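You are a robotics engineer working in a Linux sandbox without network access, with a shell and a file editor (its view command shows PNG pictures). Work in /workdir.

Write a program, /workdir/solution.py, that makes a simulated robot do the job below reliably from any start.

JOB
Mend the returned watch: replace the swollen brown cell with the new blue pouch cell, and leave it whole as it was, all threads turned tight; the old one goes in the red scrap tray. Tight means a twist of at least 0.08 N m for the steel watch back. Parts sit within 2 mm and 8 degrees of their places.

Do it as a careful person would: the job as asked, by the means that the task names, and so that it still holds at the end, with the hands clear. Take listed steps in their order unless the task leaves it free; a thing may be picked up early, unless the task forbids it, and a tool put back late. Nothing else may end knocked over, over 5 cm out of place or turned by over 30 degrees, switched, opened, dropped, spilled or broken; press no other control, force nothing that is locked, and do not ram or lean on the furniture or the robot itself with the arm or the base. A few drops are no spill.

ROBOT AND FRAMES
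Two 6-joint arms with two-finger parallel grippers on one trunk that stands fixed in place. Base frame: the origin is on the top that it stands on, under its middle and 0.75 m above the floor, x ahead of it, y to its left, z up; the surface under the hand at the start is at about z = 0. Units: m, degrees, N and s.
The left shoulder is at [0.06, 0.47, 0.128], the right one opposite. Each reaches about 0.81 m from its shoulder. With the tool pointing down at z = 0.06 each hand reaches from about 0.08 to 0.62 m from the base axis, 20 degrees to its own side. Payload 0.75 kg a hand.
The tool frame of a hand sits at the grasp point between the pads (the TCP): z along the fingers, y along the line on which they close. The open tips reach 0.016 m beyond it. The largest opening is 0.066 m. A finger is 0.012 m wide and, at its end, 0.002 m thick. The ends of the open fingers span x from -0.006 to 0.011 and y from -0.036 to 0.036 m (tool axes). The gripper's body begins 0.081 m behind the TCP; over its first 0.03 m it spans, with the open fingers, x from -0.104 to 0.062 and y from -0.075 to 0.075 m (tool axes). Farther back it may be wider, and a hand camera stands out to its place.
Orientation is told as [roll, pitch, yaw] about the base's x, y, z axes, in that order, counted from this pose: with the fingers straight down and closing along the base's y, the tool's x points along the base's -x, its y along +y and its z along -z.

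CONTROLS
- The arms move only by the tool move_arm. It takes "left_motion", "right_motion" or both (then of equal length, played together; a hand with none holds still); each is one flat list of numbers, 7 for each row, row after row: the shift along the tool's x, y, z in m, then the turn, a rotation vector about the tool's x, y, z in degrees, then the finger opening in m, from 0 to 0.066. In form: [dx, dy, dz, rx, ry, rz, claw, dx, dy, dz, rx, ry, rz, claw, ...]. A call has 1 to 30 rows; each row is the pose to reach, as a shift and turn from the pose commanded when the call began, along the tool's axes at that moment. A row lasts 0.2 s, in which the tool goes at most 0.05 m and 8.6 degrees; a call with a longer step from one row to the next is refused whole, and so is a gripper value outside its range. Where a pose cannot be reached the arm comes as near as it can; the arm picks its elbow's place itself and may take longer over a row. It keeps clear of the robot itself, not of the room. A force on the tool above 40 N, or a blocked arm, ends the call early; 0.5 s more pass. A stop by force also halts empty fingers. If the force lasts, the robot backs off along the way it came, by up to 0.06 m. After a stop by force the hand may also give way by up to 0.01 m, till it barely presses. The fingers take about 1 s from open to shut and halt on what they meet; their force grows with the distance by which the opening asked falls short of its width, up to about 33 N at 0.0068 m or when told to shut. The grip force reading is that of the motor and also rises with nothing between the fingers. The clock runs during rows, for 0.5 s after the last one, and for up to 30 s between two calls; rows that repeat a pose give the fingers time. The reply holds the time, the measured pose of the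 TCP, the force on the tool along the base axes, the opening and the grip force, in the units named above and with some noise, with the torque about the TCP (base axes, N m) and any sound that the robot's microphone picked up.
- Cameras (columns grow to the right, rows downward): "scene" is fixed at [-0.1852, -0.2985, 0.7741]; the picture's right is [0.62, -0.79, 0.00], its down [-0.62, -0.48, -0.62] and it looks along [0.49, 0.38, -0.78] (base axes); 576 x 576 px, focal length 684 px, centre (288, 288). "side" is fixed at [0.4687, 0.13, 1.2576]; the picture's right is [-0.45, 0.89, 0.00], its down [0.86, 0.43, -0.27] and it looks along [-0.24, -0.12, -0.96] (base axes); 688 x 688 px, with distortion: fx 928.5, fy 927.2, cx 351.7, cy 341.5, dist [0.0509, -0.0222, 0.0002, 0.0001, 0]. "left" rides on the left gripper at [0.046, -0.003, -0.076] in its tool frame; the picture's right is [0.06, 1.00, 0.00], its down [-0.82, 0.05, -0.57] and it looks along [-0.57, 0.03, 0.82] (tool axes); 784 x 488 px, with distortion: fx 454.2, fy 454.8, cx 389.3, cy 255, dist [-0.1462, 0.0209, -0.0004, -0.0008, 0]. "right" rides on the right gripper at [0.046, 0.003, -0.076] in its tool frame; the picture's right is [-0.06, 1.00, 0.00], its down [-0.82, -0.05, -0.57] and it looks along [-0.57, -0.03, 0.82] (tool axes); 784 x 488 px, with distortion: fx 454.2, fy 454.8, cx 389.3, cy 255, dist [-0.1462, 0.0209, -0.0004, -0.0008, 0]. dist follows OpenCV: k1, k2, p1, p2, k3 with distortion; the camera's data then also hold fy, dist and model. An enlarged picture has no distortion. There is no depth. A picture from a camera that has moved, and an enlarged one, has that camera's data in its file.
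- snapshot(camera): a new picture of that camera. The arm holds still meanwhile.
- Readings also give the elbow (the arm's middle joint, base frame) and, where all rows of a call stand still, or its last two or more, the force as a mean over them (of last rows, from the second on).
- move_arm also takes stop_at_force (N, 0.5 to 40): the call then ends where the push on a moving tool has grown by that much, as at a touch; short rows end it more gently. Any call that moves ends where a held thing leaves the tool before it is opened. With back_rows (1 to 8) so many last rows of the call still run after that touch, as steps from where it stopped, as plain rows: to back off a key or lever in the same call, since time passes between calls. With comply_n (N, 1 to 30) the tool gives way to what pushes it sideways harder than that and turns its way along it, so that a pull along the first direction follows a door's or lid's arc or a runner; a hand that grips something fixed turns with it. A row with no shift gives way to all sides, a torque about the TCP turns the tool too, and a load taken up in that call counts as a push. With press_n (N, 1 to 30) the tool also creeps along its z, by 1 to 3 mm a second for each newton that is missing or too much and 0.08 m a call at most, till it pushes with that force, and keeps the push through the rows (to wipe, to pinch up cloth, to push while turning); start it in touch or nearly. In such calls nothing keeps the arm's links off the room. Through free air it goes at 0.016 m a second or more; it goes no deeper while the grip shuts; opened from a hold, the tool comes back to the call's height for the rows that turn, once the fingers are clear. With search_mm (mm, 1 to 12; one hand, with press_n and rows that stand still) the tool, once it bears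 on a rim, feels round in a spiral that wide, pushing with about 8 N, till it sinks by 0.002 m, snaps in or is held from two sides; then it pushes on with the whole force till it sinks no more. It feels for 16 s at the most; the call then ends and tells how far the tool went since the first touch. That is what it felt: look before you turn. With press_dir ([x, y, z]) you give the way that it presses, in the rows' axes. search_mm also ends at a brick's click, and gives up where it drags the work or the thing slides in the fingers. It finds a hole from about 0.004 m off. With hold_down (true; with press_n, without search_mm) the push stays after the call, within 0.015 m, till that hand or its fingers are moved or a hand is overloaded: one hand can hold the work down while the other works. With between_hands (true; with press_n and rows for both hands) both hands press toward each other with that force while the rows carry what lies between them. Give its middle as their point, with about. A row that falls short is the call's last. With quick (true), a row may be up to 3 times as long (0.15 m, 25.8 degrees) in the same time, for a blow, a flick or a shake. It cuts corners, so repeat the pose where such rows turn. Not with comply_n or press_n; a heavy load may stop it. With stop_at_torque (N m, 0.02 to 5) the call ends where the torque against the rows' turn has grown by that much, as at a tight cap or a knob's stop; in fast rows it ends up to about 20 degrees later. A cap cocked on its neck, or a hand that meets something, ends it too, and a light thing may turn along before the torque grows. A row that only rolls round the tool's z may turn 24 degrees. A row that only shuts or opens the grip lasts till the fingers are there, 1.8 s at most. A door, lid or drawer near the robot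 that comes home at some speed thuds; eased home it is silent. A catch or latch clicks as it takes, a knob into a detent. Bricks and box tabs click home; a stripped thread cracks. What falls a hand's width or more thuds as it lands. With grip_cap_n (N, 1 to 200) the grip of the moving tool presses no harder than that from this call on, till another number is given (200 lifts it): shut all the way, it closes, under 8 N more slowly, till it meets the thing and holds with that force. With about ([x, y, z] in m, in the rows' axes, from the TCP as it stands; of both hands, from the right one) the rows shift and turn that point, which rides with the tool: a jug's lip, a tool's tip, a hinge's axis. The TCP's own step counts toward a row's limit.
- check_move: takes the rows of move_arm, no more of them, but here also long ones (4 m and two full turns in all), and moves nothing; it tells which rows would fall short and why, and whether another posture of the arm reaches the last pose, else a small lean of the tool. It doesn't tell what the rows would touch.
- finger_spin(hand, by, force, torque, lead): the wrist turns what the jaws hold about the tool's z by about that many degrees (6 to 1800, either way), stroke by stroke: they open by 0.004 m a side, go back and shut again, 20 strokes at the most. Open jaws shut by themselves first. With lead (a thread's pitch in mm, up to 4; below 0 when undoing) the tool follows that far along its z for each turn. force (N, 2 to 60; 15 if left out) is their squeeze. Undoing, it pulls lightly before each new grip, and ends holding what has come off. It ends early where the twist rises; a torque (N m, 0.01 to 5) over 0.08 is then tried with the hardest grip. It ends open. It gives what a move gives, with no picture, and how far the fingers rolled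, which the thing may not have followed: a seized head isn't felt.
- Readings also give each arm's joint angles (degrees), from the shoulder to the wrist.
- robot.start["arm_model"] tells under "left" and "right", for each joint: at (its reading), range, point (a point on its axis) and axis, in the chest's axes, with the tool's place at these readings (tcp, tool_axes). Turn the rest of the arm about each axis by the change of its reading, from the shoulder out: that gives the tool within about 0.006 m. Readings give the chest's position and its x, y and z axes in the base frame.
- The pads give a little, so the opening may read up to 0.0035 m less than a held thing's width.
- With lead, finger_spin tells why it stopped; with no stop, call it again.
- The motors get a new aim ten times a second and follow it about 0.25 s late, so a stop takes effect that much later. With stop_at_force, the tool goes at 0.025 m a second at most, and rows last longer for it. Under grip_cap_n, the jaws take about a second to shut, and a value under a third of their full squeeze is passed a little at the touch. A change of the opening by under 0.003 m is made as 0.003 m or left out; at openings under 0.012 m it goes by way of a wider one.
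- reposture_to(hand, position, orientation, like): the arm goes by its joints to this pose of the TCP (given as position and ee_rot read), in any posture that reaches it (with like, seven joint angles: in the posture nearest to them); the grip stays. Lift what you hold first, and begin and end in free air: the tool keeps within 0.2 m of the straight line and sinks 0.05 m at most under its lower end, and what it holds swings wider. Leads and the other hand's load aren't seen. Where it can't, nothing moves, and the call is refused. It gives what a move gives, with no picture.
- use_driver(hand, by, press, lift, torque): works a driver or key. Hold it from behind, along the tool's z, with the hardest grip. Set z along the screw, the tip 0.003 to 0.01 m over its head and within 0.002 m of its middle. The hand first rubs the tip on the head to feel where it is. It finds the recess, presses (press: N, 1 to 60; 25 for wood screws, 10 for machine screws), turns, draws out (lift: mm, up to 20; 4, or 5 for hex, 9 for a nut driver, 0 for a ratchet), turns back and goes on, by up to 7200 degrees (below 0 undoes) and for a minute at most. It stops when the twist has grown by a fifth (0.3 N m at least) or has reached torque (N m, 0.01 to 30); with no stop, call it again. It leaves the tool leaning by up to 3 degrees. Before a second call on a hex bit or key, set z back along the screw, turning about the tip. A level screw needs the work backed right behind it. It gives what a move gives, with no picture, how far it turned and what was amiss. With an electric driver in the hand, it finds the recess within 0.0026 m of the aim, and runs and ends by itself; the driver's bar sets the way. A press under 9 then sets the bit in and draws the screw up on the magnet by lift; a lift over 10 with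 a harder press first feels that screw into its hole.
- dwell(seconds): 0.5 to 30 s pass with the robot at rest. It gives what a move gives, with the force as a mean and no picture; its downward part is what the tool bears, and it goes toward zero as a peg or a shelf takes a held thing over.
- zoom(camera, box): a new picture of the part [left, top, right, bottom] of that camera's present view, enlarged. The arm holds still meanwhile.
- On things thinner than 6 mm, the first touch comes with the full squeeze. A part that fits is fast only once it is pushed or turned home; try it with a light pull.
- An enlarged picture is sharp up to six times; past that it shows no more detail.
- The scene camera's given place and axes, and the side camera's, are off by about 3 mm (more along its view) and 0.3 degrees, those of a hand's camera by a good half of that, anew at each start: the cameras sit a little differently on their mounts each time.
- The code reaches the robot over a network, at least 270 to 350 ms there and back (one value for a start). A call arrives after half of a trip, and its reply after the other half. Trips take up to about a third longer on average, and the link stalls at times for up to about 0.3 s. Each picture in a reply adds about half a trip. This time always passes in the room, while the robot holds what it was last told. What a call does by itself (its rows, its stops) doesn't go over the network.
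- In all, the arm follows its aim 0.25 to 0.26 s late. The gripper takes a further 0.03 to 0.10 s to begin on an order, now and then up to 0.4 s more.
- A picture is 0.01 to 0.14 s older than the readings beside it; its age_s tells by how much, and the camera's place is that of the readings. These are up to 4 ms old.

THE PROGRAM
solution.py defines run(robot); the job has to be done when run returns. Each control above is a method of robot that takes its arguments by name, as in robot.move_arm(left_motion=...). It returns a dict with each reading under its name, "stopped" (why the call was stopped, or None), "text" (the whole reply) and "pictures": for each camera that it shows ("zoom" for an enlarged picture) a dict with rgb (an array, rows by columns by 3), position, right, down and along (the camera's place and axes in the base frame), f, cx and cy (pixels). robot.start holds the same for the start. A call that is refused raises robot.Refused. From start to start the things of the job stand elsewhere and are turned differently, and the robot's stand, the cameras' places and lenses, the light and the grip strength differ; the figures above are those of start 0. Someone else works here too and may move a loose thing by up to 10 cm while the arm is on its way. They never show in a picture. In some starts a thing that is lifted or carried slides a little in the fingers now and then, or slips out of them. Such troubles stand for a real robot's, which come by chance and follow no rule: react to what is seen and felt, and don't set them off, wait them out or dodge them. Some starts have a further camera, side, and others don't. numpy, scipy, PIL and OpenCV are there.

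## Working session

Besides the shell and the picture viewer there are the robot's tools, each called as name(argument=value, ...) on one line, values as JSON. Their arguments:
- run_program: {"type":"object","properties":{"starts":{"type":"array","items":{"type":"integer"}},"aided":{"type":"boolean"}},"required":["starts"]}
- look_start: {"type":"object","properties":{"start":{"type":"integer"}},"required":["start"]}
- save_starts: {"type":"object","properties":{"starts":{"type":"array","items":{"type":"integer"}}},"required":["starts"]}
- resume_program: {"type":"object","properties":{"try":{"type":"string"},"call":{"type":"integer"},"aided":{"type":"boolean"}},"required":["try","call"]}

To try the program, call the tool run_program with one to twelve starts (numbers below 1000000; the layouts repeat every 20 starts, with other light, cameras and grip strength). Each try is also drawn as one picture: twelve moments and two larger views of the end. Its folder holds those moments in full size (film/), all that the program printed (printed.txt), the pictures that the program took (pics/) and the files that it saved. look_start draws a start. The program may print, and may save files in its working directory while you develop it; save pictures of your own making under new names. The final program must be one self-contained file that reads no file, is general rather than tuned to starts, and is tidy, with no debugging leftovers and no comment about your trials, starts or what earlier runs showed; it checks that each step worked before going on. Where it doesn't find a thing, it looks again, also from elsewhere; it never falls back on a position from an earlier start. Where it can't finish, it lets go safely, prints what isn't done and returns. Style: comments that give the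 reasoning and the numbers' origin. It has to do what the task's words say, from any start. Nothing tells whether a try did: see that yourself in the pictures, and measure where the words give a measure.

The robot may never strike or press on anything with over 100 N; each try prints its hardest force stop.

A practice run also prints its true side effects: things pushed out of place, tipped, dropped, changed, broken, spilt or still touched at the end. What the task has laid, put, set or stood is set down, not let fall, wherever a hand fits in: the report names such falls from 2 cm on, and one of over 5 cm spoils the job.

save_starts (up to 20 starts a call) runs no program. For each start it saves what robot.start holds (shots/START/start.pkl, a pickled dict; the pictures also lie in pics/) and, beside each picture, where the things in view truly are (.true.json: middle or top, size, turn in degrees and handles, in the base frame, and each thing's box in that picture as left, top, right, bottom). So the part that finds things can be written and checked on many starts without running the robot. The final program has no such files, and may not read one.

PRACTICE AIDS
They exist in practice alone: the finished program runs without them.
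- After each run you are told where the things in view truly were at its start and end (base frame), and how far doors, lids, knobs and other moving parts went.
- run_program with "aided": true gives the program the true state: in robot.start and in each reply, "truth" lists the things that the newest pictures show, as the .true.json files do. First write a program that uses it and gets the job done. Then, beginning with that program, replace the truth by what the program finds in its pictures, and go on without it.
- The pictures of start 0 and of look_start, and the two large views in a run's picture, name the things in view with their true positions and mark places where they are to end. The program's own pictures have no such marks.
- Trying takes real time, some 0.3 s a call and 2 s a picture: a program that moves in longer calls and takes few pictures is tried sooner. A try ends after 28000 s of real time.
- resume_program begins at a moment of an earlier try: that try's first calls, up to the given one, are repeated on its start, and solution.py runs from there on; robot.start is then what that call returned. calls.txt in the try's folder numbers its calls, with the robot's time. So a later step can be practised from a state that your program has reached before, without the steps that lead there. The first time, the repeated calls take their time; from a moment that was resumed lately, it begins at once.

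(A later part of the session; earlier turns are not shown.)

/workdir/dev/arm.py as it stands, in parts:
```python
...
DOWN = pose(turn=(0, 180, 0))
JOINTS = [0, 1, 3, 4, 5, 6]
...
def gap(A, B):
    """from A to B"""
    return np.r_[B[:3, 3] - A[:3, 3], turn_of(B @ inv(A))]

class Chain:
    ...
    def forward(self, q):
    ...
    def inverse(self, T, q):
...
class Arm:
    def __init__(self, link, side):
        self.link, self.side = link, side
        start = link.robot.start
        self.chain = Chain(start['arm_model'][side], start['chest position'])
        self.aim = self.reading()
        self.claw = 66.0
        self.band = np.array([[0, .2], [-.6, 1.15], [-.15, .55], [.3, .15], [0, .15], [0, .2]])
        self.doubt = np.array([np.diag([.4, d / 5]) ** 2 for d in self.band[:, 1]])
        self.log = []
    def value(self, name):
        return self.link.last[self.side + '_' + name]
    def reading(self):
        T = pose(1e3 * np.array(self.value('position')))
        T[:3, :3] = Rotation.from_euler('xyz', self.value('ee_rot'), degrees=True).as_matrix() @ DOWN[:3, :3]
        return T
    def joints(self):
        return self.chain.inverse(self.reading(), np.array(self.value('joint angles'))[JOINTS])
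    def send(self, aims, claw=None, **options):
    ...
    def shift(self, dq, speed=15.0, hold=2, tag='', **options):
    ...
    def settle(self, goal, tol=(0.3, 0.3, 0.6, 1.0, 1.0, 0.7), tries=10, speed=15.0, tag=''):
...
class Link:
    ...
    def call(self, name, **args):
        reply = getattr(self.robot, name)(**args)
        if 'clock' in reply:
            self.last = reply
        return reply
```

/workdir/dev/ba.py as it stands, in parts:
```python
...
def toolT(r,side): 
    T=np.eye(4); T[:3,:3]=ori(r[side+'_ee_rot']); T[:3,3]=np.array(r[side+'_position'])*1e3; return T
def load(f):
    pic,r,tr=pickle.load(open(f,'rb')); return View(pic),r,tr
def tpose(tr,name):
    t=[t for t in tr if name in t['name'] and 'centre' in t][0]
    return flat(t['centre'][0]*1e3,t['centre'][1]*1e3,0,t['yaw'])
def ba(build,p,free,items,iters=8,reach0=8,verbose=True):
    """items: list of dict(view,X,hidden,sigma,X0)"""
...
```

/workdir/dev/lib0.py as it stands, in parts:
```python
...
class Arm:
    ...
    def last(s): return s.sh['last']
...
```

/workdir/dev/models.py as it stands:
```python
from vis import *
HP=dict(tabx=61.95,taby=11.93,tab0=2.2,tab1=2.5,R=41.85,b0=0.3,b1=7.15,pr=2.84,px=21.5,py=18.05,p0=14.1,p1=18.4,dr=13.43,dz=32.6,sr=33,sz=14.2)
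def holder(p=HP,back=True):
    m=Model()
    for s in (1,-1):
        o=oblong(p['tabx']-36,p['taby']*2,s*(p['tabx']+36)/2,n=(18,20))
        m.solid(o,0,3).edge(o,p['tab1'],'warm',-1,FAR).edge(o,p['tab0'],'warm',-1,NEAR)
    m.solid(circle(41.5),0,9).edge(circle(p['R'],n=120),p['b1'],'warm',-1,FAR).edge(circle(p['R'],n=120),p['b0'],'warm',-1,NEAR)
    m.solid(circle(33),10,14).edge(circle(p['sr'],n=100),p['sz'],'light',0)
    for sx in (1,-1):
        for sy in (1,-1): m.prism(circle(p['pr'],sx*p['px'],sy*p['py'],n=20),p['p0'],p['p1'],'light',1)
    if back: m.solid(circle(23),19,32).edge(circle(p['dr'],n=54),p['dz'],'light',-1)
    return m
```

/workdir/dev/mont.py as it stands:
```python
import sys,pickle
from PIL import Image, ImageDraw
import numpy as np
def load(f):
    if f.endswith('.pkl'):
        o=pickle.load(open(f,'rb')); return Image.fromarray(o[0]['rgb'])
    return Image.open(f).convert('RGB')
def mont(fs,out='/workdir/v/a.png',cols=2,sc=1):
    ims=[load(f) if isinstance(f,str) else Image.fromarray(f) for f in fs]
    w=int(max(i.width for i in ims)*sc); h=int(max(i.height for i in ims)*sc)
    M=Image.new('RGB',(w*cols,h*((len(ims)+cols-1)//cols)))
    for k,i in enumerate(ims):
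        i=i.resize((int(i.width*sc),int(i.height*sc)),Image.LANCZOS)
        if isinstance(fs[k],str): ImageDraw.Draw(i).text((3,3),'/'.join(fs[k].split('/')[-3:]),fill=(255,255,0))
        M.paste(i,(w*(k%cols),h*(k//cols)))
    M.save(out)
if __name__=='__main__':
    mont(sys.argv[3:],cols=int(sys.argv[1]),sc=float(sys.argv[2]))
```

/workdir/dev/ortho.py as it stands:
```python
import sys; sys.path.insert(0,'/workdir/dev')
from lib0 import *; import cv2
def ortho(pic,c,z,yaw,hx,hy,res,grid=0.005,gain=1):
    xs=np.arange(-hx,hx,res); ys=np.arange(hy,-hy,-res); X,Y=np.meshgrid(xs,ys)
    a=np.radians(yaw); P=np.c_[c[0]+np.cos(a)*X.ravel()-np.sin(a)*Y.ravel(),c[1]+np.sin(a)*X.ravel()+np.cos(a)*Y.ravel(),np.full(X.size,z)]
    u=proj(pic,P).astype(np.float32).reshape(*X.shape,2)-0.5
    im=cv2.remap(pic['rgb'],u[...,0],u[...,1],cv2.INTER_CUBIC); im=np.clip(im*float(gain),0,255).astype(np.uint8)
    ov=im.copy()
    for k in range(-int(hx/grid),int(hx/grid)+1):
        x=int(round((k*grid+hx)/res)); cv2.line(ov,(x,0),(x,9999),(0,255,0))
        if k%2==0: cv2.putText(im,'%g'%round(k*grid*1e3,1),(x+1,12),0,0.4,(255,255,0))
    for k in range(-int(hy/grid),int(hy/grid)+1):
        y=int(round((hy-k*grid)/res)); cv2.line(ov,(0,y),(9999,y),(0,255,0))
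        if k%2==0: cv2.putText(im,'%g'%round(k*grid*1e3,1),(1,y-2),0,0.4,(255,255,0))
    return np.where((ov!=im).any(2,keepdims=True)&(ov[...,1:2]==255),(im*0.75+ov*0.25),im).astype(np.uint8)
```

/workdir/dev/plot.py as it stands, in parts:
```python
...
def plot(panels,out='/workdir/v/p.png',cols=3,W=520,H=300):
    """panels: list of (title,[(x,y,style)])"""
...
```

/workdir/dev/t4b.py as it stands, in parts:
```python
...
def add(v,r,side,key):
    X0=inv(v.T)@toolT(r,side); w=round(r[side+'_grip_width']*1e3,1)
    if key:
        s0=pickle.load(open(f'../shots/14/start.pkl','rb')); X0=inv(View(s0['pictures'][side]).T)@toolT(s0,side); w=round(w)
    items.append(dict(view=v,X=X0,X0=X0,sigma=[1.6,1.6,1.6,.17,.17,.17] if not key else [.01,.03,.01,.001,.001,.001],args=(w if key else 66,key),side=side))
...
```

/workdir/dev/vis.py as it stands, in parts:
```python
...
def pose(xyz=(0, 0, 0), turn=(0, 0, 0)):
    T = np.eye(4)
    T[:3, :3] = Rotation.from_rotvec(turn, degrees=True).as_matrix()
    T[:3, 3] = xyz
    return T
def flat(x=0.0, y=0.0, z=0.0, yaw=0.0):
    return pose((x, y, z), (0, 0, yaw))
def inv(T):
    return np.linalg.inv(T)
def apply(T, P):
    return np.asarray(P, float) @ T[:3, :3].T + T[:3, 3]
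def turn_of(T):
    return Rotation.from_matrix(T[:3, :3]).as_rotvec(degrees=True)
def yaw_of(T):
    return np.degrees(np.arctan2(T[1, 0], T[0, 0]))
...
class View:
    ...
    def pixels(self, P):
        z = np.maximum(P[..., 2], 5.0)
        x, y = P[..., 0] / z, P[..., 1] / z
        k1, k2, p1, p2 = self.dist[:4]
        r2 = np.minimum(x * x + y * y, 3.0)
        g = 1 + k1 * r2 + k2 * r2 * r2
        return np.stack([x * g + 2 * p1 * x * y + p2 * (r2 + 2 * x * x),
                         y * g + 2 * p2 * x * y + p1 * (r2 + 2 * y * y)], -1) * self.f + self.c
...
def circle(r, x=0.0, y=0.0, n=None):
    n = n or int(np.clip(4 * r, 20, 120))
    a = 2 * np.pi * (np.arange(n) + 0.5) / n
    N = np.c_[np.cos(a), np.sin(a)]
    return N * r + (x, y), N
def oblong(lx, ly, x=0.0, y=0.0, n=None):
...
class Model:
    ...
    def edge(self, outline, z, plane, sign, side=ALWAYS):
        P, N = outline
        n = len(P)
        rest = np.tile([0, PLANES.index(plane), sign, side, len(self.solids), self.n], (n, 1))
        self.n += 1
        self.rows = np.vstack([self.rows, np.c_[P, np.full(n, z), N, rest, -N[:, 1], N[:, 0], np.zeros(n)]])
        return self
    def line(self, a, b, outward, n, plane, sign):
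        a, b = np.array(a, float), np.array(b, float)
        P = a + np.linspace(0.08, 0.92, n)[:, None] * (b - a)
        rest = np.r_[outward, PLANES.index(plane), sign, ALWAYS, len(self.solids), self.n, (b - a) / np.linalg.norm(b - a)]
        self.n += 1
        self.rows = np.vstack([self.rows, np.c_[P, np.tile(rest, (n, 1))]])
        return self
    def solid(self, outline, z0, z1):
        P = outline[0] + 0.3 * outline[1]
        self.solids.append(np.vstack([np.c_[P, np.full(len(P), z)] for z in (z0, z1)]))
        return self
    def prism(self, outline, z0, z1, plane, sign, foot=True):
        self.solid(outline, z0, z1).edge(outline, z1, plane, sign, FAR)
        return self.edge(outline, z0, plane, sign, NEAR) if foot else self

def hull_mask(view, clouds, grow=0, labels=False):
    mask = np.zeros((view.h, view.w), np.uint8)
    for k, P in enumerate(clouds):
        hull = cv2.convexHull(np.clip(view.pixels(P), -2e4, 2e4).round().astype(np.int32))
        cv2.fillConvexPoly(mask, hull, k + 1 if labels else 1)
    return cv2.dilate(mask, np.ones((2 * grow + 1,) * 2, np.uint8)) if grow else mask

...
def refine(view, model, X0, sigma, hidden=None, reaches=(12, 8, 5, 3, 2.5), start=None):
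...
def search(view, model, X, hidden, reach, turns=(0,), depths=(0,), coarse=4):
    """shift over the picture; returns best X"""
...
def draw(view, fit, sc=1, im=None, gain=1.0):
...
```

View /workdir/v/p.png

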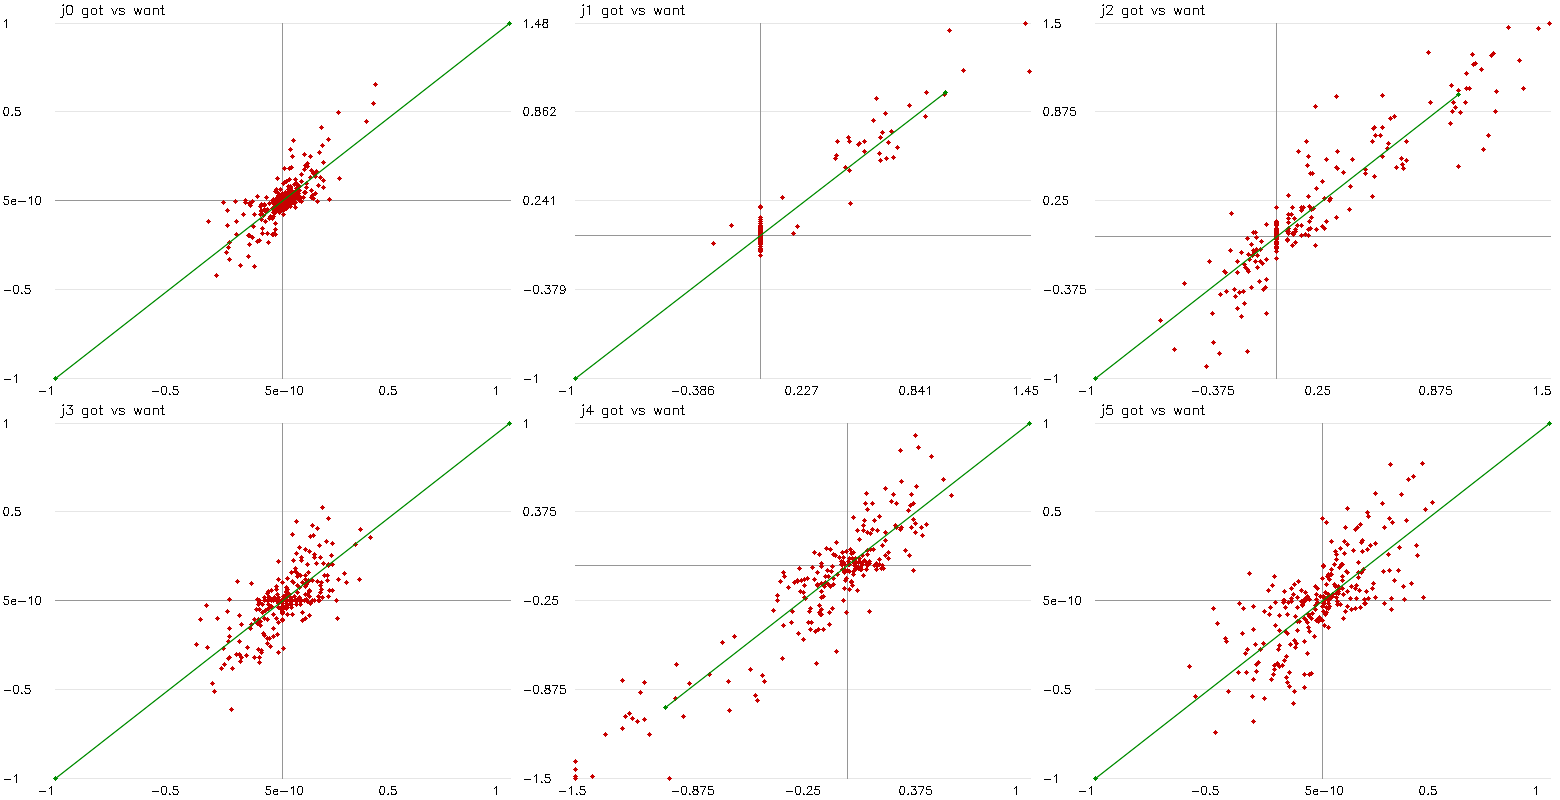

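```bash
cd /workdir
cd dev; cat > t5.py <<'EOF'
from ba import *; from models import *; from arm import Chain, gap, JOINTS
np.set_printoptions(precision=2,suppress=True,linewidth=150)
def rest(p):
    m=Model()
    m.prism(oblong(p['lx'],p['ly'],n=(30,40)),p['z0'],p['z1'],'warm',-1)
    for i in (-1,0,1):
        for j in (-1,1): m.prism(oblong(p['rx'],p['ry'],i*p['px'],j*p['py'],n=(6,14)),p['r0'],p['r1'],'warm',1)
    cx,cy=-p['px']+p['cx'],-p['py']+p['cy']
    m.solid(oblong(24,20,cx,cy),12,17).edge(oblong(p['bx'],p['by'],cx,cy,n=(14,12)),p['cz'],'warm',-1)
    P,N=oblong(p['yx'],18,cx,cy,n=(14,4)); k=N[:,0]!=0
    m.edge((P[k],N[k]),p['cz'],'warm',-1)
    return m
P0=dict(lx=170,ly=90,z0=0,z1=3,rx=36,ry=12,px=56,py=22,r0=3,r1=12,cx=0,cy=-1,bx=14.4,by=17,cz=17,yx=17)
items=[]
fs=sorted(glob.glob('../runs/007_start14/z[rc]*.pkl'))+['../runs/007_start14/r_side.pkl','../runs/007_start14/r_scene.pkl']
for f in fs:
    v,r,tr=load(f); W=tpose(tr,'rest'); X0=inv(v.T)@W
    X=search(v,rest(P0),X0,None,120,(-4,0,4),(-10,0,10))
    items.append(dict(view=v,X=X,X0=X0,r=r,W=W,sigma=[5,5,4,.3,.3,.3] if '_s' in f[-10:] else [15]*3+[5]*3))
p=ba(rest,P0,[k for k in P0 if k not in('px','r1')],items,12,12)
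mont([draw(o['view'],o['fit'],gain=1.4) for o in items[:4]])
s0=pickle.load(open(f'../shots/14/start.pkl','rb')); K=Chain(s0['arm_model']['right'],s0['chest position'])
M0=inv(toolT(s0,'right'))@View(s0['pictures']['right']).T; M=inv(pose((2.32,1.75,-2.59)))@M0
for f in sorted(glob.glob('../runs/007_start14/zw*.pkl')):
    v,r,tr=load(f); W=tpose(tr,'case'); X0=inv(v.T)@W; m=holder()
    items.append(dict(view=v,r=r,W=W,X=refine(v,m,search(v,m,X0,None,120,(-4,0,4),(-10,0,10)),[15]*3+[5]*3).X))
for o in items[:8]+items[10:]:
    Tt=o['W']@inv(o['X'])@inv(M); Tr=o['view'].T@inv(M0); q=np.array(o['r']['right_joint angles'])[JOINTS]
    print(q.round(0),gap(Tr,Tt),K.inverse(Tt,q)-K.inverse(Tr,q))
EOF
python3 t5.py
```

```text
share 0.94 min 0.66 lx=169.87(0.18), ly=89.96(0.14), z0=1.13(0.27), z1=3.48(0.18), rx=36.12(0.08), ry=12.24(0.07), py=22.01(0.03), r0=4.70(0.18), cx=0.04(0.06), cy=0.01(0.07), bx=14.24(0.06), by=16.62(0.08), cz=17.21(0.16), yx=17.32(0.06)
[ 76.  -3. 125.  -1.  58.  76.] [-7.56  8.42  2.52  3.08  1.42  2.25] [ 0.32 -0.71  0.36  2.64 -2.26 -3.32]
[ 76.  -3. 125.  -0.  58. -14.] [-10.19   8.46  17.7   -1.28   1.12   1.91] [ 1.72  0.17 -4.09  0.92  5.43 -0.65]
[ 74. -15. 125.  -0.  70. 119.] [-9.19  8.42  2.38  2.9   1.    2.49] [ 1.09 -0.75  0.24  1.89 -1.99 -2.07]
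[ 74.  -4. 117.  -3.  76. 165.] [-8.6   8.5   1.27  2.86  1.63  2.45] [ 0.67 -0.64  0.18  2.13 -1.95 -2.59]
[ 77. -21. 124.  -0.  78.  77.] [-10.65   7.92   2.63   2.86   1.14   2.75] [ 1.41 -0.76  0.15  1.79 -1.94 -1.74]
[ 99. -17. 134. -22.  68. 109.] [-14.22   5.63  -0.21   0.72   2.41   2.8 ] [ 1.46 -0.04 -0.5   2.2  -1.32 -2.02]
[ 70. -23. 132.  -0.  71.  11.] [-9.39  8.34  2.42  2.86  0.9   2.53] [ 1.34 -0.88  0.25  1.93 -1.78 -1.82]
[ 72. -11. 124.  -3.  76. -17.] [-9.54  8.01  0.78  2.83  1.56  2.46] [ 0.95 -0.79  0.34  2.18 -1.86 -2.29]
[67. 27. 70. -0. 83. 67.] [-6.76  6.86  3.2   3.03  0.71  3.06] [ 0.27 -1.14  1.3   1.92 -2.63 -3.06]
[ 76.  26.  84. -21.  68.  84.] [-8.76  6.76  1.35  1.47  1.69  3.11] [ 0.34 -0.65  0.41  2.12 -1.87 -3.08]
[65. 27. 75. -0. 78.  5.] [-6.53  6.87  3.11  2.94  0.66  2.83] [ 0.26 -1.09  1.23  1.95 -2.52 -3.  ]
[ 67.  39.  57.  -4.  93. -23.] [-6.85  6.5   1.2   2.95  1.53  3.14] [ 0.16 -1.24  1.69  2.14 -2.73 -3.09]
[ 66.  33.  69.  -0.  80. 111.] [-6.24  7.13  3.26  3.12  0.81  3.  ] [ 0.19 -1.15  1.34  2.03 -2.67 -3.25]
[ 67.  43.  51.  -4.  96. 157.] [-6.37  6.63  1.18  3.03  1.51  3.22] [ 0.13 -1.36  1.96  2.11 -2.97 -3.12]
```

View /workdir/v/a.png

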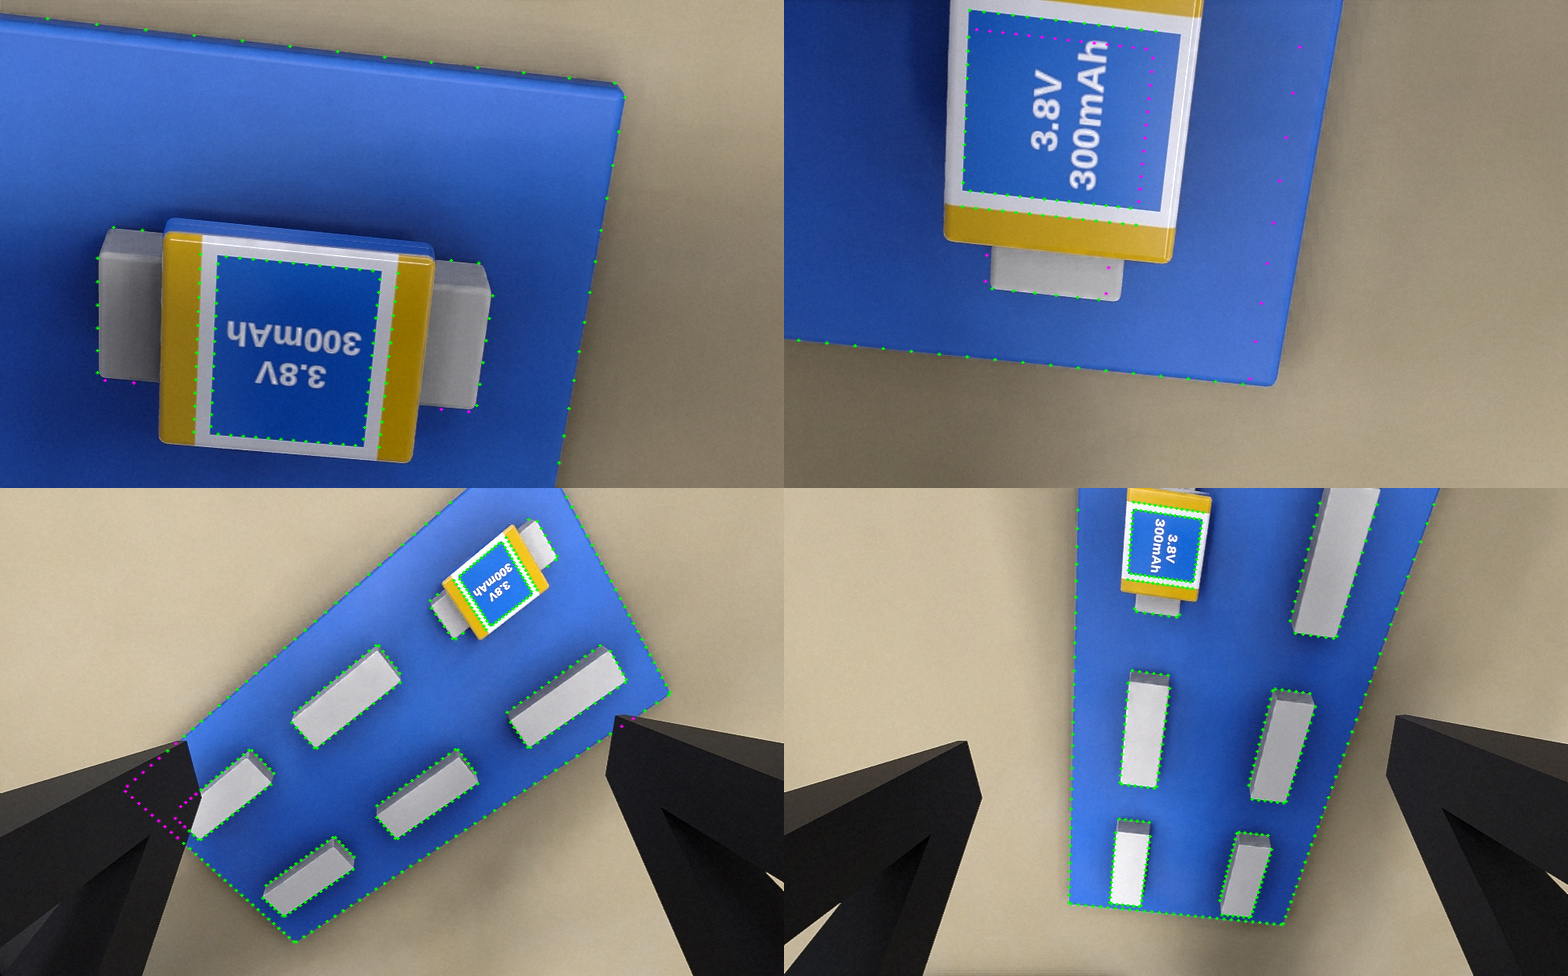

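```bash
cd /workdir/dev; cat >> models.py <<'EOF'
def rest():
    m=Model()
    m.prism(oblong(170,90,n=(30,50)),1.1,3.5,'warm',-1)
    for i in (-1,0,1):
        for j in (-1,1): m.prism(oblong(36.1,12.2,i*56,j*22,n=(6,16)),4.6,12,'warm',1)
    return m
def fingers(w):
    m=Model()
    for s in (1,-1):
        y=w/2-0.1
        m.line((7.3,s*y,16.1),(-1.7,s*y,16.2),(0,-s,1),14,'light',-1)
        m.line((-1.7,s*y,16.2),(-12.55,s*(y+3.0),-14),(-1,-s,0),20,'light',-1)
        m.line((8.17,s*(y+2.2),16),(14.16,s*(y+15.24),-14),(1,0,1),20,'light',-1)
    return m
def finger_hulls(w):
    out=[]
    for s in (1,-1):
        y=w/2
        out.append(np.array([(8.5,s*y,16.3),(-2,s*y,16.3),(8.5,s*(y+2.4),16.3),(20,s*(y+27),-40),(-29,s*(y+7),-60),(-29,s*(y+60),-60),(15,s*(y+60),-55)]))
        out.append(np.array([(27,s*(y+4),-45),(27,s*(y+40),-45),(-20,s*(y+40),-60),(-20,s*(y+4),-60),(36,s*(y+3),-65),(36,s*(y+40),-65)]))
    return out
EOF
cat > hand.py <<'EOF'
from arm import *; from models import *
import pickle
np.set_printoptions(precision=2,suppress=True,linewidth=170)
class Hand(Arm):
    def __init__(self, link, side):
        super().__init__(link, side)
        self.full = View(link.robot.start['pictures'][side])
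        self.told_mount = inv(self.reading()) @ self.full.T
        self.mount = self.told_mount
        self.slip, self.lean = np.zeros(3), np.eye(4)
    def true(self, T=None):
        T = self.reading() if T is None else T
        out = self.lean @ T
        out[:3, 3] = T[:3, 3] + self.slip
        return out
    def as_read(self, T):
        out = inv(self.lean) @ T
        out[:3, 3] = T[:3, 3] - self.slip
        return out
    def opening(self): return 1e3*self.value('grip_width')
    def picture(self, points=None, name=None):
        if points is None:
            reply = self.link.call('snapshot', camera=self.side)
        else:
            uv = self.full.pixels(apply(inv(self.true() @ self.mount), points))
            size = np.array([self.full.w, self.full.h])
            lo, hi = np.clip(uv.min(0), 0, size), np.clip(uv.max(0), 0, size)
            span = size * np.clip(((hi - lo) / size).max(), 0.2, 1)
            lo = np.clip((lo + hi - span) / 2, 0, size - span)
            reply = self.link.call('zoom', camera=self.side, box=[int(v) for v in (*lo, *(lo + span))])
        pic = next(iter(reply['pictures'].values()))
        view = View(pic)
        view.read = view.T @ inv(self.told_mount)
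        view.hidden = hull_mask(view, [apply(inv(self.mount), h) for h in finger_hulls(self.opening())], 3)
        self.link.n = getattr(self.link,'n',0)+1
        pickle.dump((pic,{**{k:v for k,v in self.link.last.items() if k!='pictures'},'cam':self.true(view.read)@self.mount,'mount':self.mount,'told':self.told_mount,'side':self.side},reply.get('truth')),open('%03d_%s.pkl'%(self.link.n,name),'wb'))
        return view
    def calibrate(self, view=None):
        view = view or self.picture(apply(self.true(),[(20,50,16),(20,-50,16),(-15,45,-15),(-15,-45,-15)]),'cal')
        m = fingers(66); X0 = inv(self.told_mount)
        fit = refine(view, m, X0, [2,2,2,.17,.17,.17], start=search(view, m, X0, None, 35, depths=(-3,0,3), coarse=2))
        self.mount = inv(fit.X)
        print('mount', fit.share, (self.told_mount@fit.X)[:3,3])
    def look(self, model, W, radius, first=False, name='look', fixed=True):
        view = self.picture(apply(W,np.c_[circle(radius)[0],np.full(len(circle(radius)[0]),10)]), name)
        X = inv(self.true(view.read) @ self.mount) @ W
        if first: X = search(view, model, X, view.hidden, 130, (-4,0,4), (-8,0,8))
        fit = refine(view, model, X, [10]*3+[4]*3 if first else [3]*3+[1]*3, view.hidden)
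        if not fixed:
            E = self.true(view.read) @ self.mount @ fit.X
            W = flat(*E[:2,3],0,yaw_of(E))
        T = W @ inv(fit.X) @ inv(self.mount)
        print(name,'share %.2f'%fit.share,fit.count,'change',gap(self.true(view.read),T))
        if fit.share>0.5:
            self.slip = T[:3,3]-view.read[:3,3]; self.lean = pose(turn=turn_of(T @ inv(view.read)))
        return view, W
    def travel(self, T, speed=150, **kw):
        q=self.joints(); self.shift(self.chain.inverse(self.as_read(T),q)-q, speed, **kw)
    def go(self, T, **kw):
        k,e=self.settle(self.as_read(T), **kw); print(' go',T[:3,3],k,e)
    def grip(self, w, **kw):
        q=self.joints(); A=self.chain.forward(q+self.band[:,0])[0]
        self.send([A]); self.send([A],claw=w,**kw); self.show('grip')
    def rebase(self):
        self.aim=self.chain.forward(self.joints()+self.band[:,0])[0]; self.doubt[:,0,0]=0.7**2
    def show(self,tag=''):
        T=self.true(); print(tag,'t',self.link.last['clock'],T[:3,3],turn_of(T@inv(DOWN)),'F',self.value('contact_force'),self.value('ft_torque'),'w',self.opening(),self.value('grasp_force'),self.link.last['stopped'])
def truth(r,name):
    for t in r['truth']:
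        if name in t['name'] and 'centre' in t: return flat(t['centre'][0]*1e3,t['centre'][1]*1e3,0,t['yaw'])
def extra(r):
    return ' | '.join(l for l in r['text'].split('\n') if not l.startswith(('left_','right_','chest','clock')))
def side_zoom(link,P,half,name,cam='side'):
    v=View(link.robot.start['pictures'][cam]) if not hasattr(link,'views') else link.views[cam]
    u=v.pixels(apply(inv(v.T),[P]))[0]; r=link.call('zoom',camera=cam,box=[int(x) for x in (*(u-half),*(u+half))])
    pickle.dump((r['pictures']['zoom'],{},r.get('truth')),open(name+'.pkl','wb'))
EOF
cd ..; cat > solution.py <<'EOF'
import sys,pickle; sys.path.insert(0,'/workdir/dev')
from hand import *
def run(robot):
    link=Link(robot); R=Hand(link,'right'); L=Hand(link,'left')
    W=truth(robot.start,'case'); w=W[:2,3]
    L.travel(flat(250,330,220)@DOWN)
    R.travel(flat(*w,110)@DOWN); R.calibrate()
    R.look(holder(),W,75,True)
    R.travel(flat(*w,62)@DOWN,50); R.go(flat(*w,56)@DOWN); R.look(holder(),W,70)
    R.go(flat(*w,40)@DOWN); R.look(holder(),W,70)
    for i in range(6):
        r=link.call('finger_spin',hand='right',by=-180,force=20,lead=-1.0); print(extra(r)); R.show('spin')
        R.look(holder(back=False),W,60)
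        print([ (t['name'],t['centre'],t['yaw']) for t in r['truth'] if 'back' in t['name']])
        if R.opening()<48: break
EOF
```

```text
(no output)
```

run_program(starts=[14], aided=true)

```text
start 14: the program ran to its end; ended at 100 s after 36 calls; force stops 0; side effects: return case is still touched; picture: runs/009_start14/film.png
truly, at the start (base frame, m): blue pouch cell middle [0.134, -0.18, 0.015], turned -98.0 degrees; round watch case middle [0.27, -0.02, 0.019], turned -90.0 degrees; steel watch back middle [0.27, -0.02, 0.026], turned -90.0 degrees; red scrap tray top [0.2, 0.158, 0.004], turned -68.0 degrees; red scrap tray middle [0.2, 0.158, 0.013], turned -68.0 degrees; repair leaflet middle [0.517, -0.111, 0.133], turned -101.0 degrees; small blue parts rest middle [0.149, -0.238, 0.006], turned -98.0 degrees
truly, at the end (base frame, m): blue pouch cell middle [0.134, -0.18, 0.015], turned -98.0 degrees; round watch case middle [0.27, -0.02, 0.019], turned -90.0 degrees; steel watch back middle [0.27, -0.02, 0.027], turned 130.0 degrees; red scrap tray top [0.2, 0.158, 0.004], turned -68.0 degrees; red scrap tray middle [0.2, 0.158, 0.013], turned -68.0 degrees; small blue parts rest middle [0.149, -0.238, 0.006], turned -98.0 degrees; repair leaflet middle [0.517, -0.111, 0.133], turned -101.0 degrees
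mount 1.0 [ 2.33  1.73 -2.56]
look share 0.86 352 change [-6.26  6.82  3.19  3.1   0.67  2.9 ]
 go [270. -20.  56.] 9 [ 0.36  0.88  1.11 -0.37  0.17 -0.09]
look share 0.82 272 change [-0.04  0.5  -0.83 -0.04  0.25 -0.19]
 go [270. -20.  40.] 7 [-0.   -0.22 -0.56 -0.43  0.13  0.01]
look share 0.83 236 change [ 0.1   0.2  -0.15 -0.04  0.06 -0.04]
fingers rolled: -180.0 | strokes: 2
spin t 50.0 [267.71 -19.68  39.91] [  0.13  -0.76 179.24] F [0.0, -1.3, -0.4] [0.0, -0.1, 0.02] w 65.69999999999999 0.0 None
look share 0.75 237 change [ 0.23 -0.31 -0.22 -0.2  -0.22  0.03]
[('steel watch back', [0.27, -0.02, 0.026], 90.0)]
fingers rolled: -40.0 | strokes: 1 | stopped: the grip shut on nothing
spin t 87.7 [269.04 -20.09  30.1 ] [   0.32   -0.92 -116.76] F [1.9, 3.2, 0.1] [-0.06, 0.05, -0.13] w 63.8 16.3 the grip shut on nothing
look share 0.66 196 change [ 0.06  0.09  0.3   0.17 -0.02 -0.1 ]
[('steel watch back', [0.27, -0.02, 0.027], 130.0)]
fingers rolled: 0.0 | strokes: 0 | stopped: the jaws are shut, and hold nothing
spin t 90.6 [269.11 -20.    30.39] [   0.45   -0.77 -116.86] F [1.5, 4.4, -0.1] [-0.11, 0.07, -0.08] w 63.8 16.2 the jaws are shut, and hold nothing
look share 0.67 196 change [ 0.03 -0.01 -0.09  0.03  0.03 -0.  ]
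[('steel watch back', [0.27, -0.02, 0.027], 130.0)]
fingers rolled: 0.0 | strokes: 0 | stopped: the jaws are shut, and hold nothing
spin t 93.6 [269.14 -20.01  30.31] [   0.43   -0.71 -116.86] F [2.8, 3.9, 0.4] [-0.04, 0.07, -0.15] w 63.8 16.9 the jaws are shut, and hold nothing
look share 0.67 197 change [-0.02  0.01  0.12 -0.   -0.02 -0.01]
[('steel watch back', [0.27, -0.02, 0.027], 130.0)]
fingers rolled: 0.0 | strokes: 0 | stopped: the jaws are shut, and hold nothing
spin t 96.5 [269.12 -20.    30.53] [   0.46   -0.73 -116.87] F [-2.4, -2.1, -1.4] [0.33, -0.12, -0.12] w 63.8 16.4 the jaws are shut, and hold nothing
look share 0.67 198 change [-0.01 -0.04 -0.05 -0.01 -0.01 -0.  ]
[('steel watch back', [0.27, -0.02, 0.027], 130.0)]
fingers rolled: 0.0 | strokes: 0 | stopped: the jaws are shut, and hold nothing
spin t 99.5 [269.12 -20.04  30.49] [   0.46   -0.75 -116.87] F [-2.0, -2.0, -1.7] [0.34, -0.13, -0.07] w 63.8 15.9 the jaws are shut, and hold nothing
look share 0.67 196 change [ 0.01  0.03 -0.02 -0.    0.01  0.  ]
[('steel watch back', [0.27, -0.02, 0.027], 130.0)]
```

```bash
cd /workdir; cat runs/009*/printed.txt
```

```text
mount 1.0 [ 2.33  1.73 -2.56]
look share 0.86 352 change [-6.26  6.82  3.19  3.1   0.67  2.9 ]
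 go [270. -20.  56.] 9 [ 0.36  0.88  1.11 -0.37  0.17 -0.09]
look share 0.82 272 change [-0.04  0.5  -0.83 -0.04  0.25 -0.19]
 go [270. -20.  40.] 7 [-0.   -0.22 -0.56 -0.43  0.13  0.01]
look share 0.83 236 change [ 0.1   0.2  -0.15 -0.04  0.06 -0.04]
fingers rolled: -180.0 | strokes: 2
spin t 50.0 [267.71 -19.68  39.91] [  0.13  -0.76 179.24] F [0.0, -1.3, -0.4] [0.0, -0.1, 0.02] w 65.69999999999999 0.0 None
look share 0.75 237 change [ 0.23 -0.31 -0.22 -0.2  -0.22  0.03]
[('steel watch back', [0.27, -0.02, 0.026], 90.0)]
fingers rolled: -40.0 | strokes: 1 | stopped: the grip shut on nothing
spin t 87.7 [269.04 -20.09  30.1 ] [   0.32   -0.92 -116.76] F [1.9, 3.2, 0.1] [-0.06, 0.05, -0.13] w 63.8 16.3 the grip shut on nothing
look share 0.66 196 change [ 0.06  0.09  0.3   0.17 -0.02 -0.1 ]
[('steel watch back', [0.27, -0.02, 0.027], 130.0)]
fingers rolled: 0.0 | strokes: 0 | stopped: the jaws are shut, and hold nothing
spin t 90.6 [269.11 -20.    30.39] [   0.45   -0.77 -116.86] F [1.5, 4.4, -0.1] [-0.11, 0.07, -0.08] w 63.8 16.2 the jaws are shut, and hold nothing
look share 0.67 196 change [ 0.03 -0.01 -0.09  0.03  0.03 -0.  ]
[('steel watch back', [0.27, -0.02, 0.027], 130.0)]
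fingers rolled: 0.0 | strokes: 0 | stopped: the jaws are shut, and hold nothing
spin t 93.6 [269.14 -20.01  30.31] [   0.43   -0.71 -116.86] F [2.8, 3.9, 0.4] [-0.04, 0.07, -0.15] w 63.8 16.9 the jaws are shut, and hold nothing
look share 0.67 197 change [-0.02  0.01  0.12 -0.   -0.02 -0.01]
[('steel watch back', [0.27, -0.02, 0.027], 130.0)]
fingers rolled: 0.0 | strokes: 0 | stopped: the jaws are shut, and hold nothing
spin t 96.5 [269.12 -20.    30.53] [   0.46   -0.73 -116.87] F [-2.4, -2.1, -1.4] [0.33, -0.12, -0.12] w 63.8 16.4 the jaws are shut, and hold nothing
look share 0.67 198 change [-0.01 -0.04 -0.05 -0.01 -0.01 -0.  ]
[('steel watch back', [0.27, -0.02, 0.027], 130.0)]
fingers rolled: 0.0 | strokes: 0 | stopped: the jaws are shut, and hold nothing
spin t 99.5 [269.12 -20.04  30.49] [   0.46   -0.75 -116.87] F [-2.0, -2.0, -1.7] [0.34, -0.13, -0.07] w 63.8 15.9 the jaws are shut, and hold nothing
look share 0.67 196 change [ 0.01  0.03 -0.02 -0.    0.01  0.  ]
[('steel watch back', [0.27, -0.02, 0.027], 130.0)]
```

```bash
cd /workdir/runs/009*/; ls . film; cat calls.txt | tail -14; python3 ../../dev/mont.py 3 0.66 004_look.pkl 005_look.pkl 006_look.pkl film/0[4-9]*
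```

```text
.:
001_cal.pkl
002_look.pkl
003_look.pkl
004_look.pkl
005_look.pkl
006_look.pkl
007_look.pkl
008_look.pkl
009_look.pkl
010_look.pkl
calls.txt
film
film.png
pics
printed.txt
solution.py

film:
00_0s.png
01_6s.png
02_12s.png
03_18s.png
04_24s.png
05_30s.png
06_36s.png
07_50s.png
08_88s.png
09_94s.png
10_99s.png
11_100s.png
23 37.8 s move_arm
24 38.2 s zoom
25 50.0 s finger_spin
26 50.3 s zoom
27 87.7 s finger_spin
28 88.0 s zoom
29 90.6 s finger_spin
30 91.0 s zoom
31 93.6 s finger_spin
32 93.9 s zoom
33 96.5 s finger_spin
34 96.9 s zoom
35 99.5 s finger_spin
36 99.8 s zoom
```

View /workdir/v/a.png

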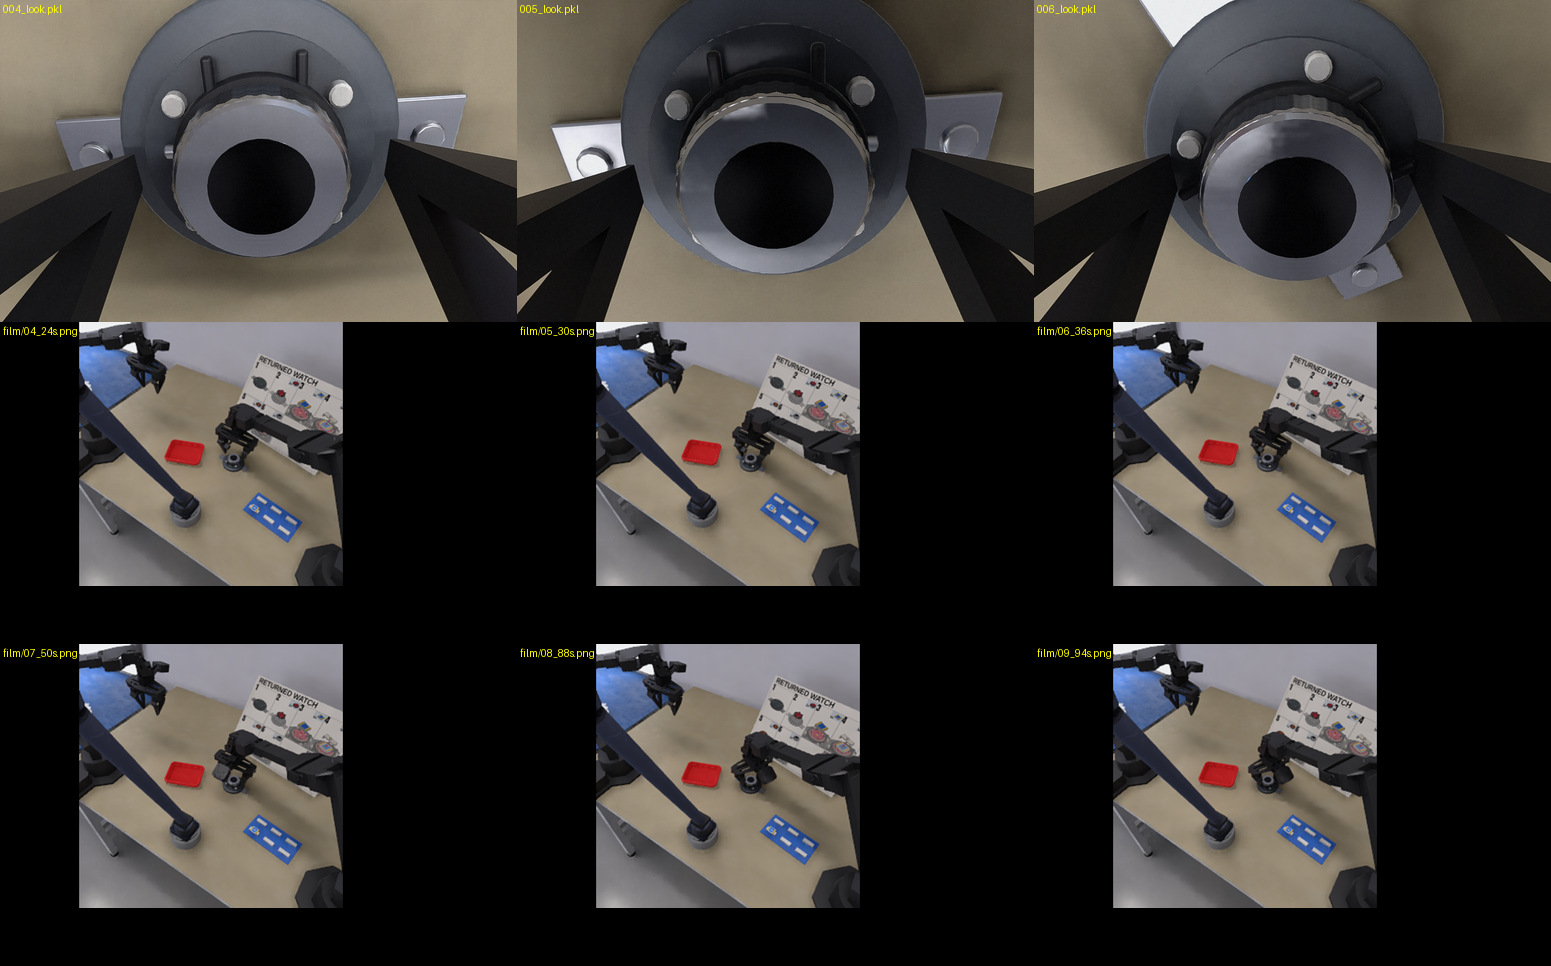

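```bash
cd /workdir; cat >> dev/hand.py <<'EOF'
def disc(): return Model().edge(circle(13.43,n=60),0,'light',-1)
def disc_at(h,view,W,z=32.6):
    C=h.true(view.read)@h.mount
    X0=inv(C)@W@flat(0,0,z)
    fit=refine(view,disc(),X0,[5,5,5,3,3,.01],view.hidden,start=search(view,disc(),X0,view.hidden,60))
    T=inv(W)@C@fit.X
    print('   disc',round(fit.share,2),T[:3,3],turn_of(T)[:2]); return T
def roll(h,deg,step=20,**kw):
    n=int(np.ceil(abs(deg)/step)); r=h.send([h.aim@flat(yaw=-deg*(i+1)/n) for i in range(n)]+[h.aim@flat(yaw=-deg)],**kw); h.show('roll'); return r
def tr(r,name): return [(t['name'],t['centre'],t['size'],t['yaw'],t['tilt'],t['foot_top_z']) for t in r['truth'] if name in t['name'] and 'centre' in t]
EOF
cat > solution.py <<'EOF'
import sys,pickle; sys.path.insert(0,'/workdir/dev')
from hand import *
def run(robot):
    link=Link(robot); R=Hand(link,'right'); L=Hand(link,'left')
    W=truth(robot.start,'case'); w=W[:2,3]
    L.travel(flat(250,330,220)@DOWN)
    R.travel(flat(*w,110)@DOWN); R.calibrate()
    R.look(holder(),W,75,True)
    R.travel(flat(*w,62,-30)@DOWN,50); R.go(flat(*w,56,-30)@DOWN); R.look(holder(),W,70)
    for i in range(8):
        R.go(flat(*w,41,-30)@DOWN,tol=(.6,.6,1,1,1,3))
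        R.grip(0,grip_cap_n=20)
        roll(R,120)
        v,_=R.look(holder(back=False),W,60); disc_at(R,v,W)
        q=R.joints(); dq=R.chain.inverse(flat(0,0,3)@R.reading(),q)-q; band=R.band.copy()
        R.shift(dq); R.show('pull'); 
        v,_=R.look(holder(back=False),W,60); T=disc_at(R,v,W)
        print(tr(link.last,'back'))
        if R.true()[2,3]>42.8 and T[2,3]>35.5: break
        R.band=band
        R.grip(58); roll(R,-120)
    R.travel(flat(*w,70,90)@DOWN,20); R.look(holder(back=False),W,60)
    rest_=truth(robot.start,'rest'); p=apply(rest_,[56,22,0])
    R.travel(flat(*p[:2],70,90)@DOWN,80); R.show()
    side_zoom(link,[*w,20],58,'open_side');side_zoom(link,[*w,20],48,'open_scene','scene')
    for t in link.last['truth']: print(t)
EOF
```

```text
(no output)
```

run_program(starts=[14], aided=true)

```text
start 14: the program ran to its end; ended at 98 s after 64 calls; force stops 0; side effects: return back is still touched; picture: runs/010_start14/film.png
truly, at the start (base frame, m): blue pouch cell middle [0.134, -0.18, 0.015], turned -98.0 degrees; round watch case middle [0.27, -0.02, 0.019], turned -90.0 degrees; steel watch back middle [0.27, -0.02, 0.026], turned -90.0 degrees; red scrap tray top [0.2, 0.158, 0.004], turned -68.0 degrees; red scrap tray middle [0.2, 0.158, 0.013], turned -68.0 degrees; repair leaflet middle [0.517, -0.111, 0.133], turned -101.0 degrees; small blue parts rest middle [0.149, -0.238, 0.006], turned -98.0 degrees
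truly, at the end (base frame, m): blue pouch cell middle [0.134, -0.18, 0.015], turned -98.0 degrees; copper charging coil middle [0.27, -0.02, 0.029], turned -90.0 degrees; round watch case middle [0.27, -0.02, 0.019], turned -90.0 degrees; white cell clip middle [0.27, -0.02, 0.026], turned -90.0 degrees; steel watch back middle [0.162, -0.294, 0.059], turned 148.0 degrees; swollen brown cell middle [0.27, -0.02, 0.024], turned -90.0 degrees; red scrap tray top [0.2, 0.158, 0.004], turned -68.0 degrees; small blue parts rest middle [0.149, -0.238, 0.006], turned -98.0 degrees; red scrap tray middle [0.2, 0.158, 0.013], turned -68.0 degrees; repair leaflet middle [0.517, -0.111, 0.133], turned -101.0 degrees
6 -0.09 89.65] F [-1.5, -2.5, -8.8] [0.3, -0.06, 0.02] w 44.8 16.7 None
look share 0.66 179 change [ 0.11 -0.21 -0.09 -0.02 -0.03 -0.01]
   disc 1.0 [ 0.13  0.01 34.02] [-0.02 -0.07]
[('steel watch back', [0.27, -0.02, 0.027], [0.046, 0.046, 0.013], 29.0, 0, [0.021, 0.034])]
grip t 76.0 [269.55 -19.96  42.09] [ 0.24 -0.17 89.64] F [2.4, 3.6, -0.4] [-0.08, 0.01, 0.04] w 57.8 0.1 None
roll t 78.3 [268.65 -19.26  42.09] [  0.28   0.36 -29.8 ] F [2.2, 3.3, 0.0] [-0.16, 0.03, 0.03] w 57.8 0.1 None
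 go [270. -20.  41.] 1 [ 0.55  0.06 -0.79 -0.21 -0.01  0.11]
grip t 83.1 [269.25 -20.46  41.89] [  0.1    0.1  -30.11] F [-0.5, -4.0, 0.3] [0.16, -0.1, -0.01] w 44.8 16.2 None
roll t 85.3 [269.55 -20.56  42.09] [ 0.16 -0.1  89.74] F [0.4, 0.3, 0.2] [0.0, 0.06, -0.04] w 44.8 15.9 None
look share 0.66 182 change [-0.15  0.13 -0.16  0.    0.01  0.01]
   disc 1.0 [-0.32  0.01 34.23] [ 0.28 -0.11]
pull t 87.5 [270.21 -19.83  46.53] [ 0.01 -0.25 89.85] F [2.1, 5.1, -4.9] [-0.12, 0.1, -0.02] w 44.8 16.1 None
look share 0.59 162 change [ 0.39 -0.05  0.03 -0.   -0.01  0.05]
   disc 1.0 [-0.76  0.82 39.34] [ 0.43 -0.07]
[('steel watch back', [0.271, -0.019, 0.032], [0.046, 0.046, 0.013], 148.0, 1, [0.026, 0.039])]
look share 0.42 125 change [-0.42 -0.29  0.62  0.27 -0.03  0.23]
 t 96.6 [ 162.9  -295.88   73.76] [ 0.55 -1.61 90.16] F [4.0, 9.9, 0.6] [-0.27, 0.22, -0.07] w 44.8 16.4 None
{'name': 'blue pouch cell', 'centre': [0.134, -0.18, 0.015], 'size': [0.024, 0.02, 0.005], 'yaw': -98.0, 'tilt': 0, 'foot_top_z': [0.012, 0.017]}
{'name': 'round watch case', 'centre': [0.27, -0.02, 0.019], 'size': [0.049, 0.058, 0.009], 'yaw': -90.0, 'tilt': 0, 'foot_top_z': [0.014, 0.023]}
{'name': 'white cell clip', 'centre': [0.27, -0.02, 0.026], 'size': [0.031, 0.012, 0.009], 'yaw': -90.0, 'tilt': 0, 'foot_top_z': [0.021, 0.03]}
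{'name': 'steel watch back', 'centre': [0.162, -0.294, 0.059], 'size': [0.046, 0.046, 0.013], 'yaw': 148.0, 'tilt': 2, 'foot_top_z': [0.052, 0.067]}
{'name': 'red scrap tray', 'top': [0.2, 0.158, 0.004], 'size': [0.11, 0.08], 'yaw': -68.0}
{'name': 'small blue parts rest', 'centre': [0.149, -0.238, 0.006], 'size': [0.17, 0.09, 0.012], 'yaw': -98.0, 'tilt': 0, 'foot_top_z': [0.0, 0.012]}
{'name': 'red scrap tray', 'centre': [0.2, 0.158, 0.013], 'size': [0.14, 0.11, 0.026], 'yaw': -68.0, 'tilt': 0, 'foot_top_z': [0.0, 0.026]}
{'name': 'repair leaflet', 'centre': [0.517, -0.111, 0.133], 'size': [0.42, 0.193, 0.265], 'yaw': -101.0, 'tilt': 0, 'foot_top_z': [0.0, 0.265]}
```

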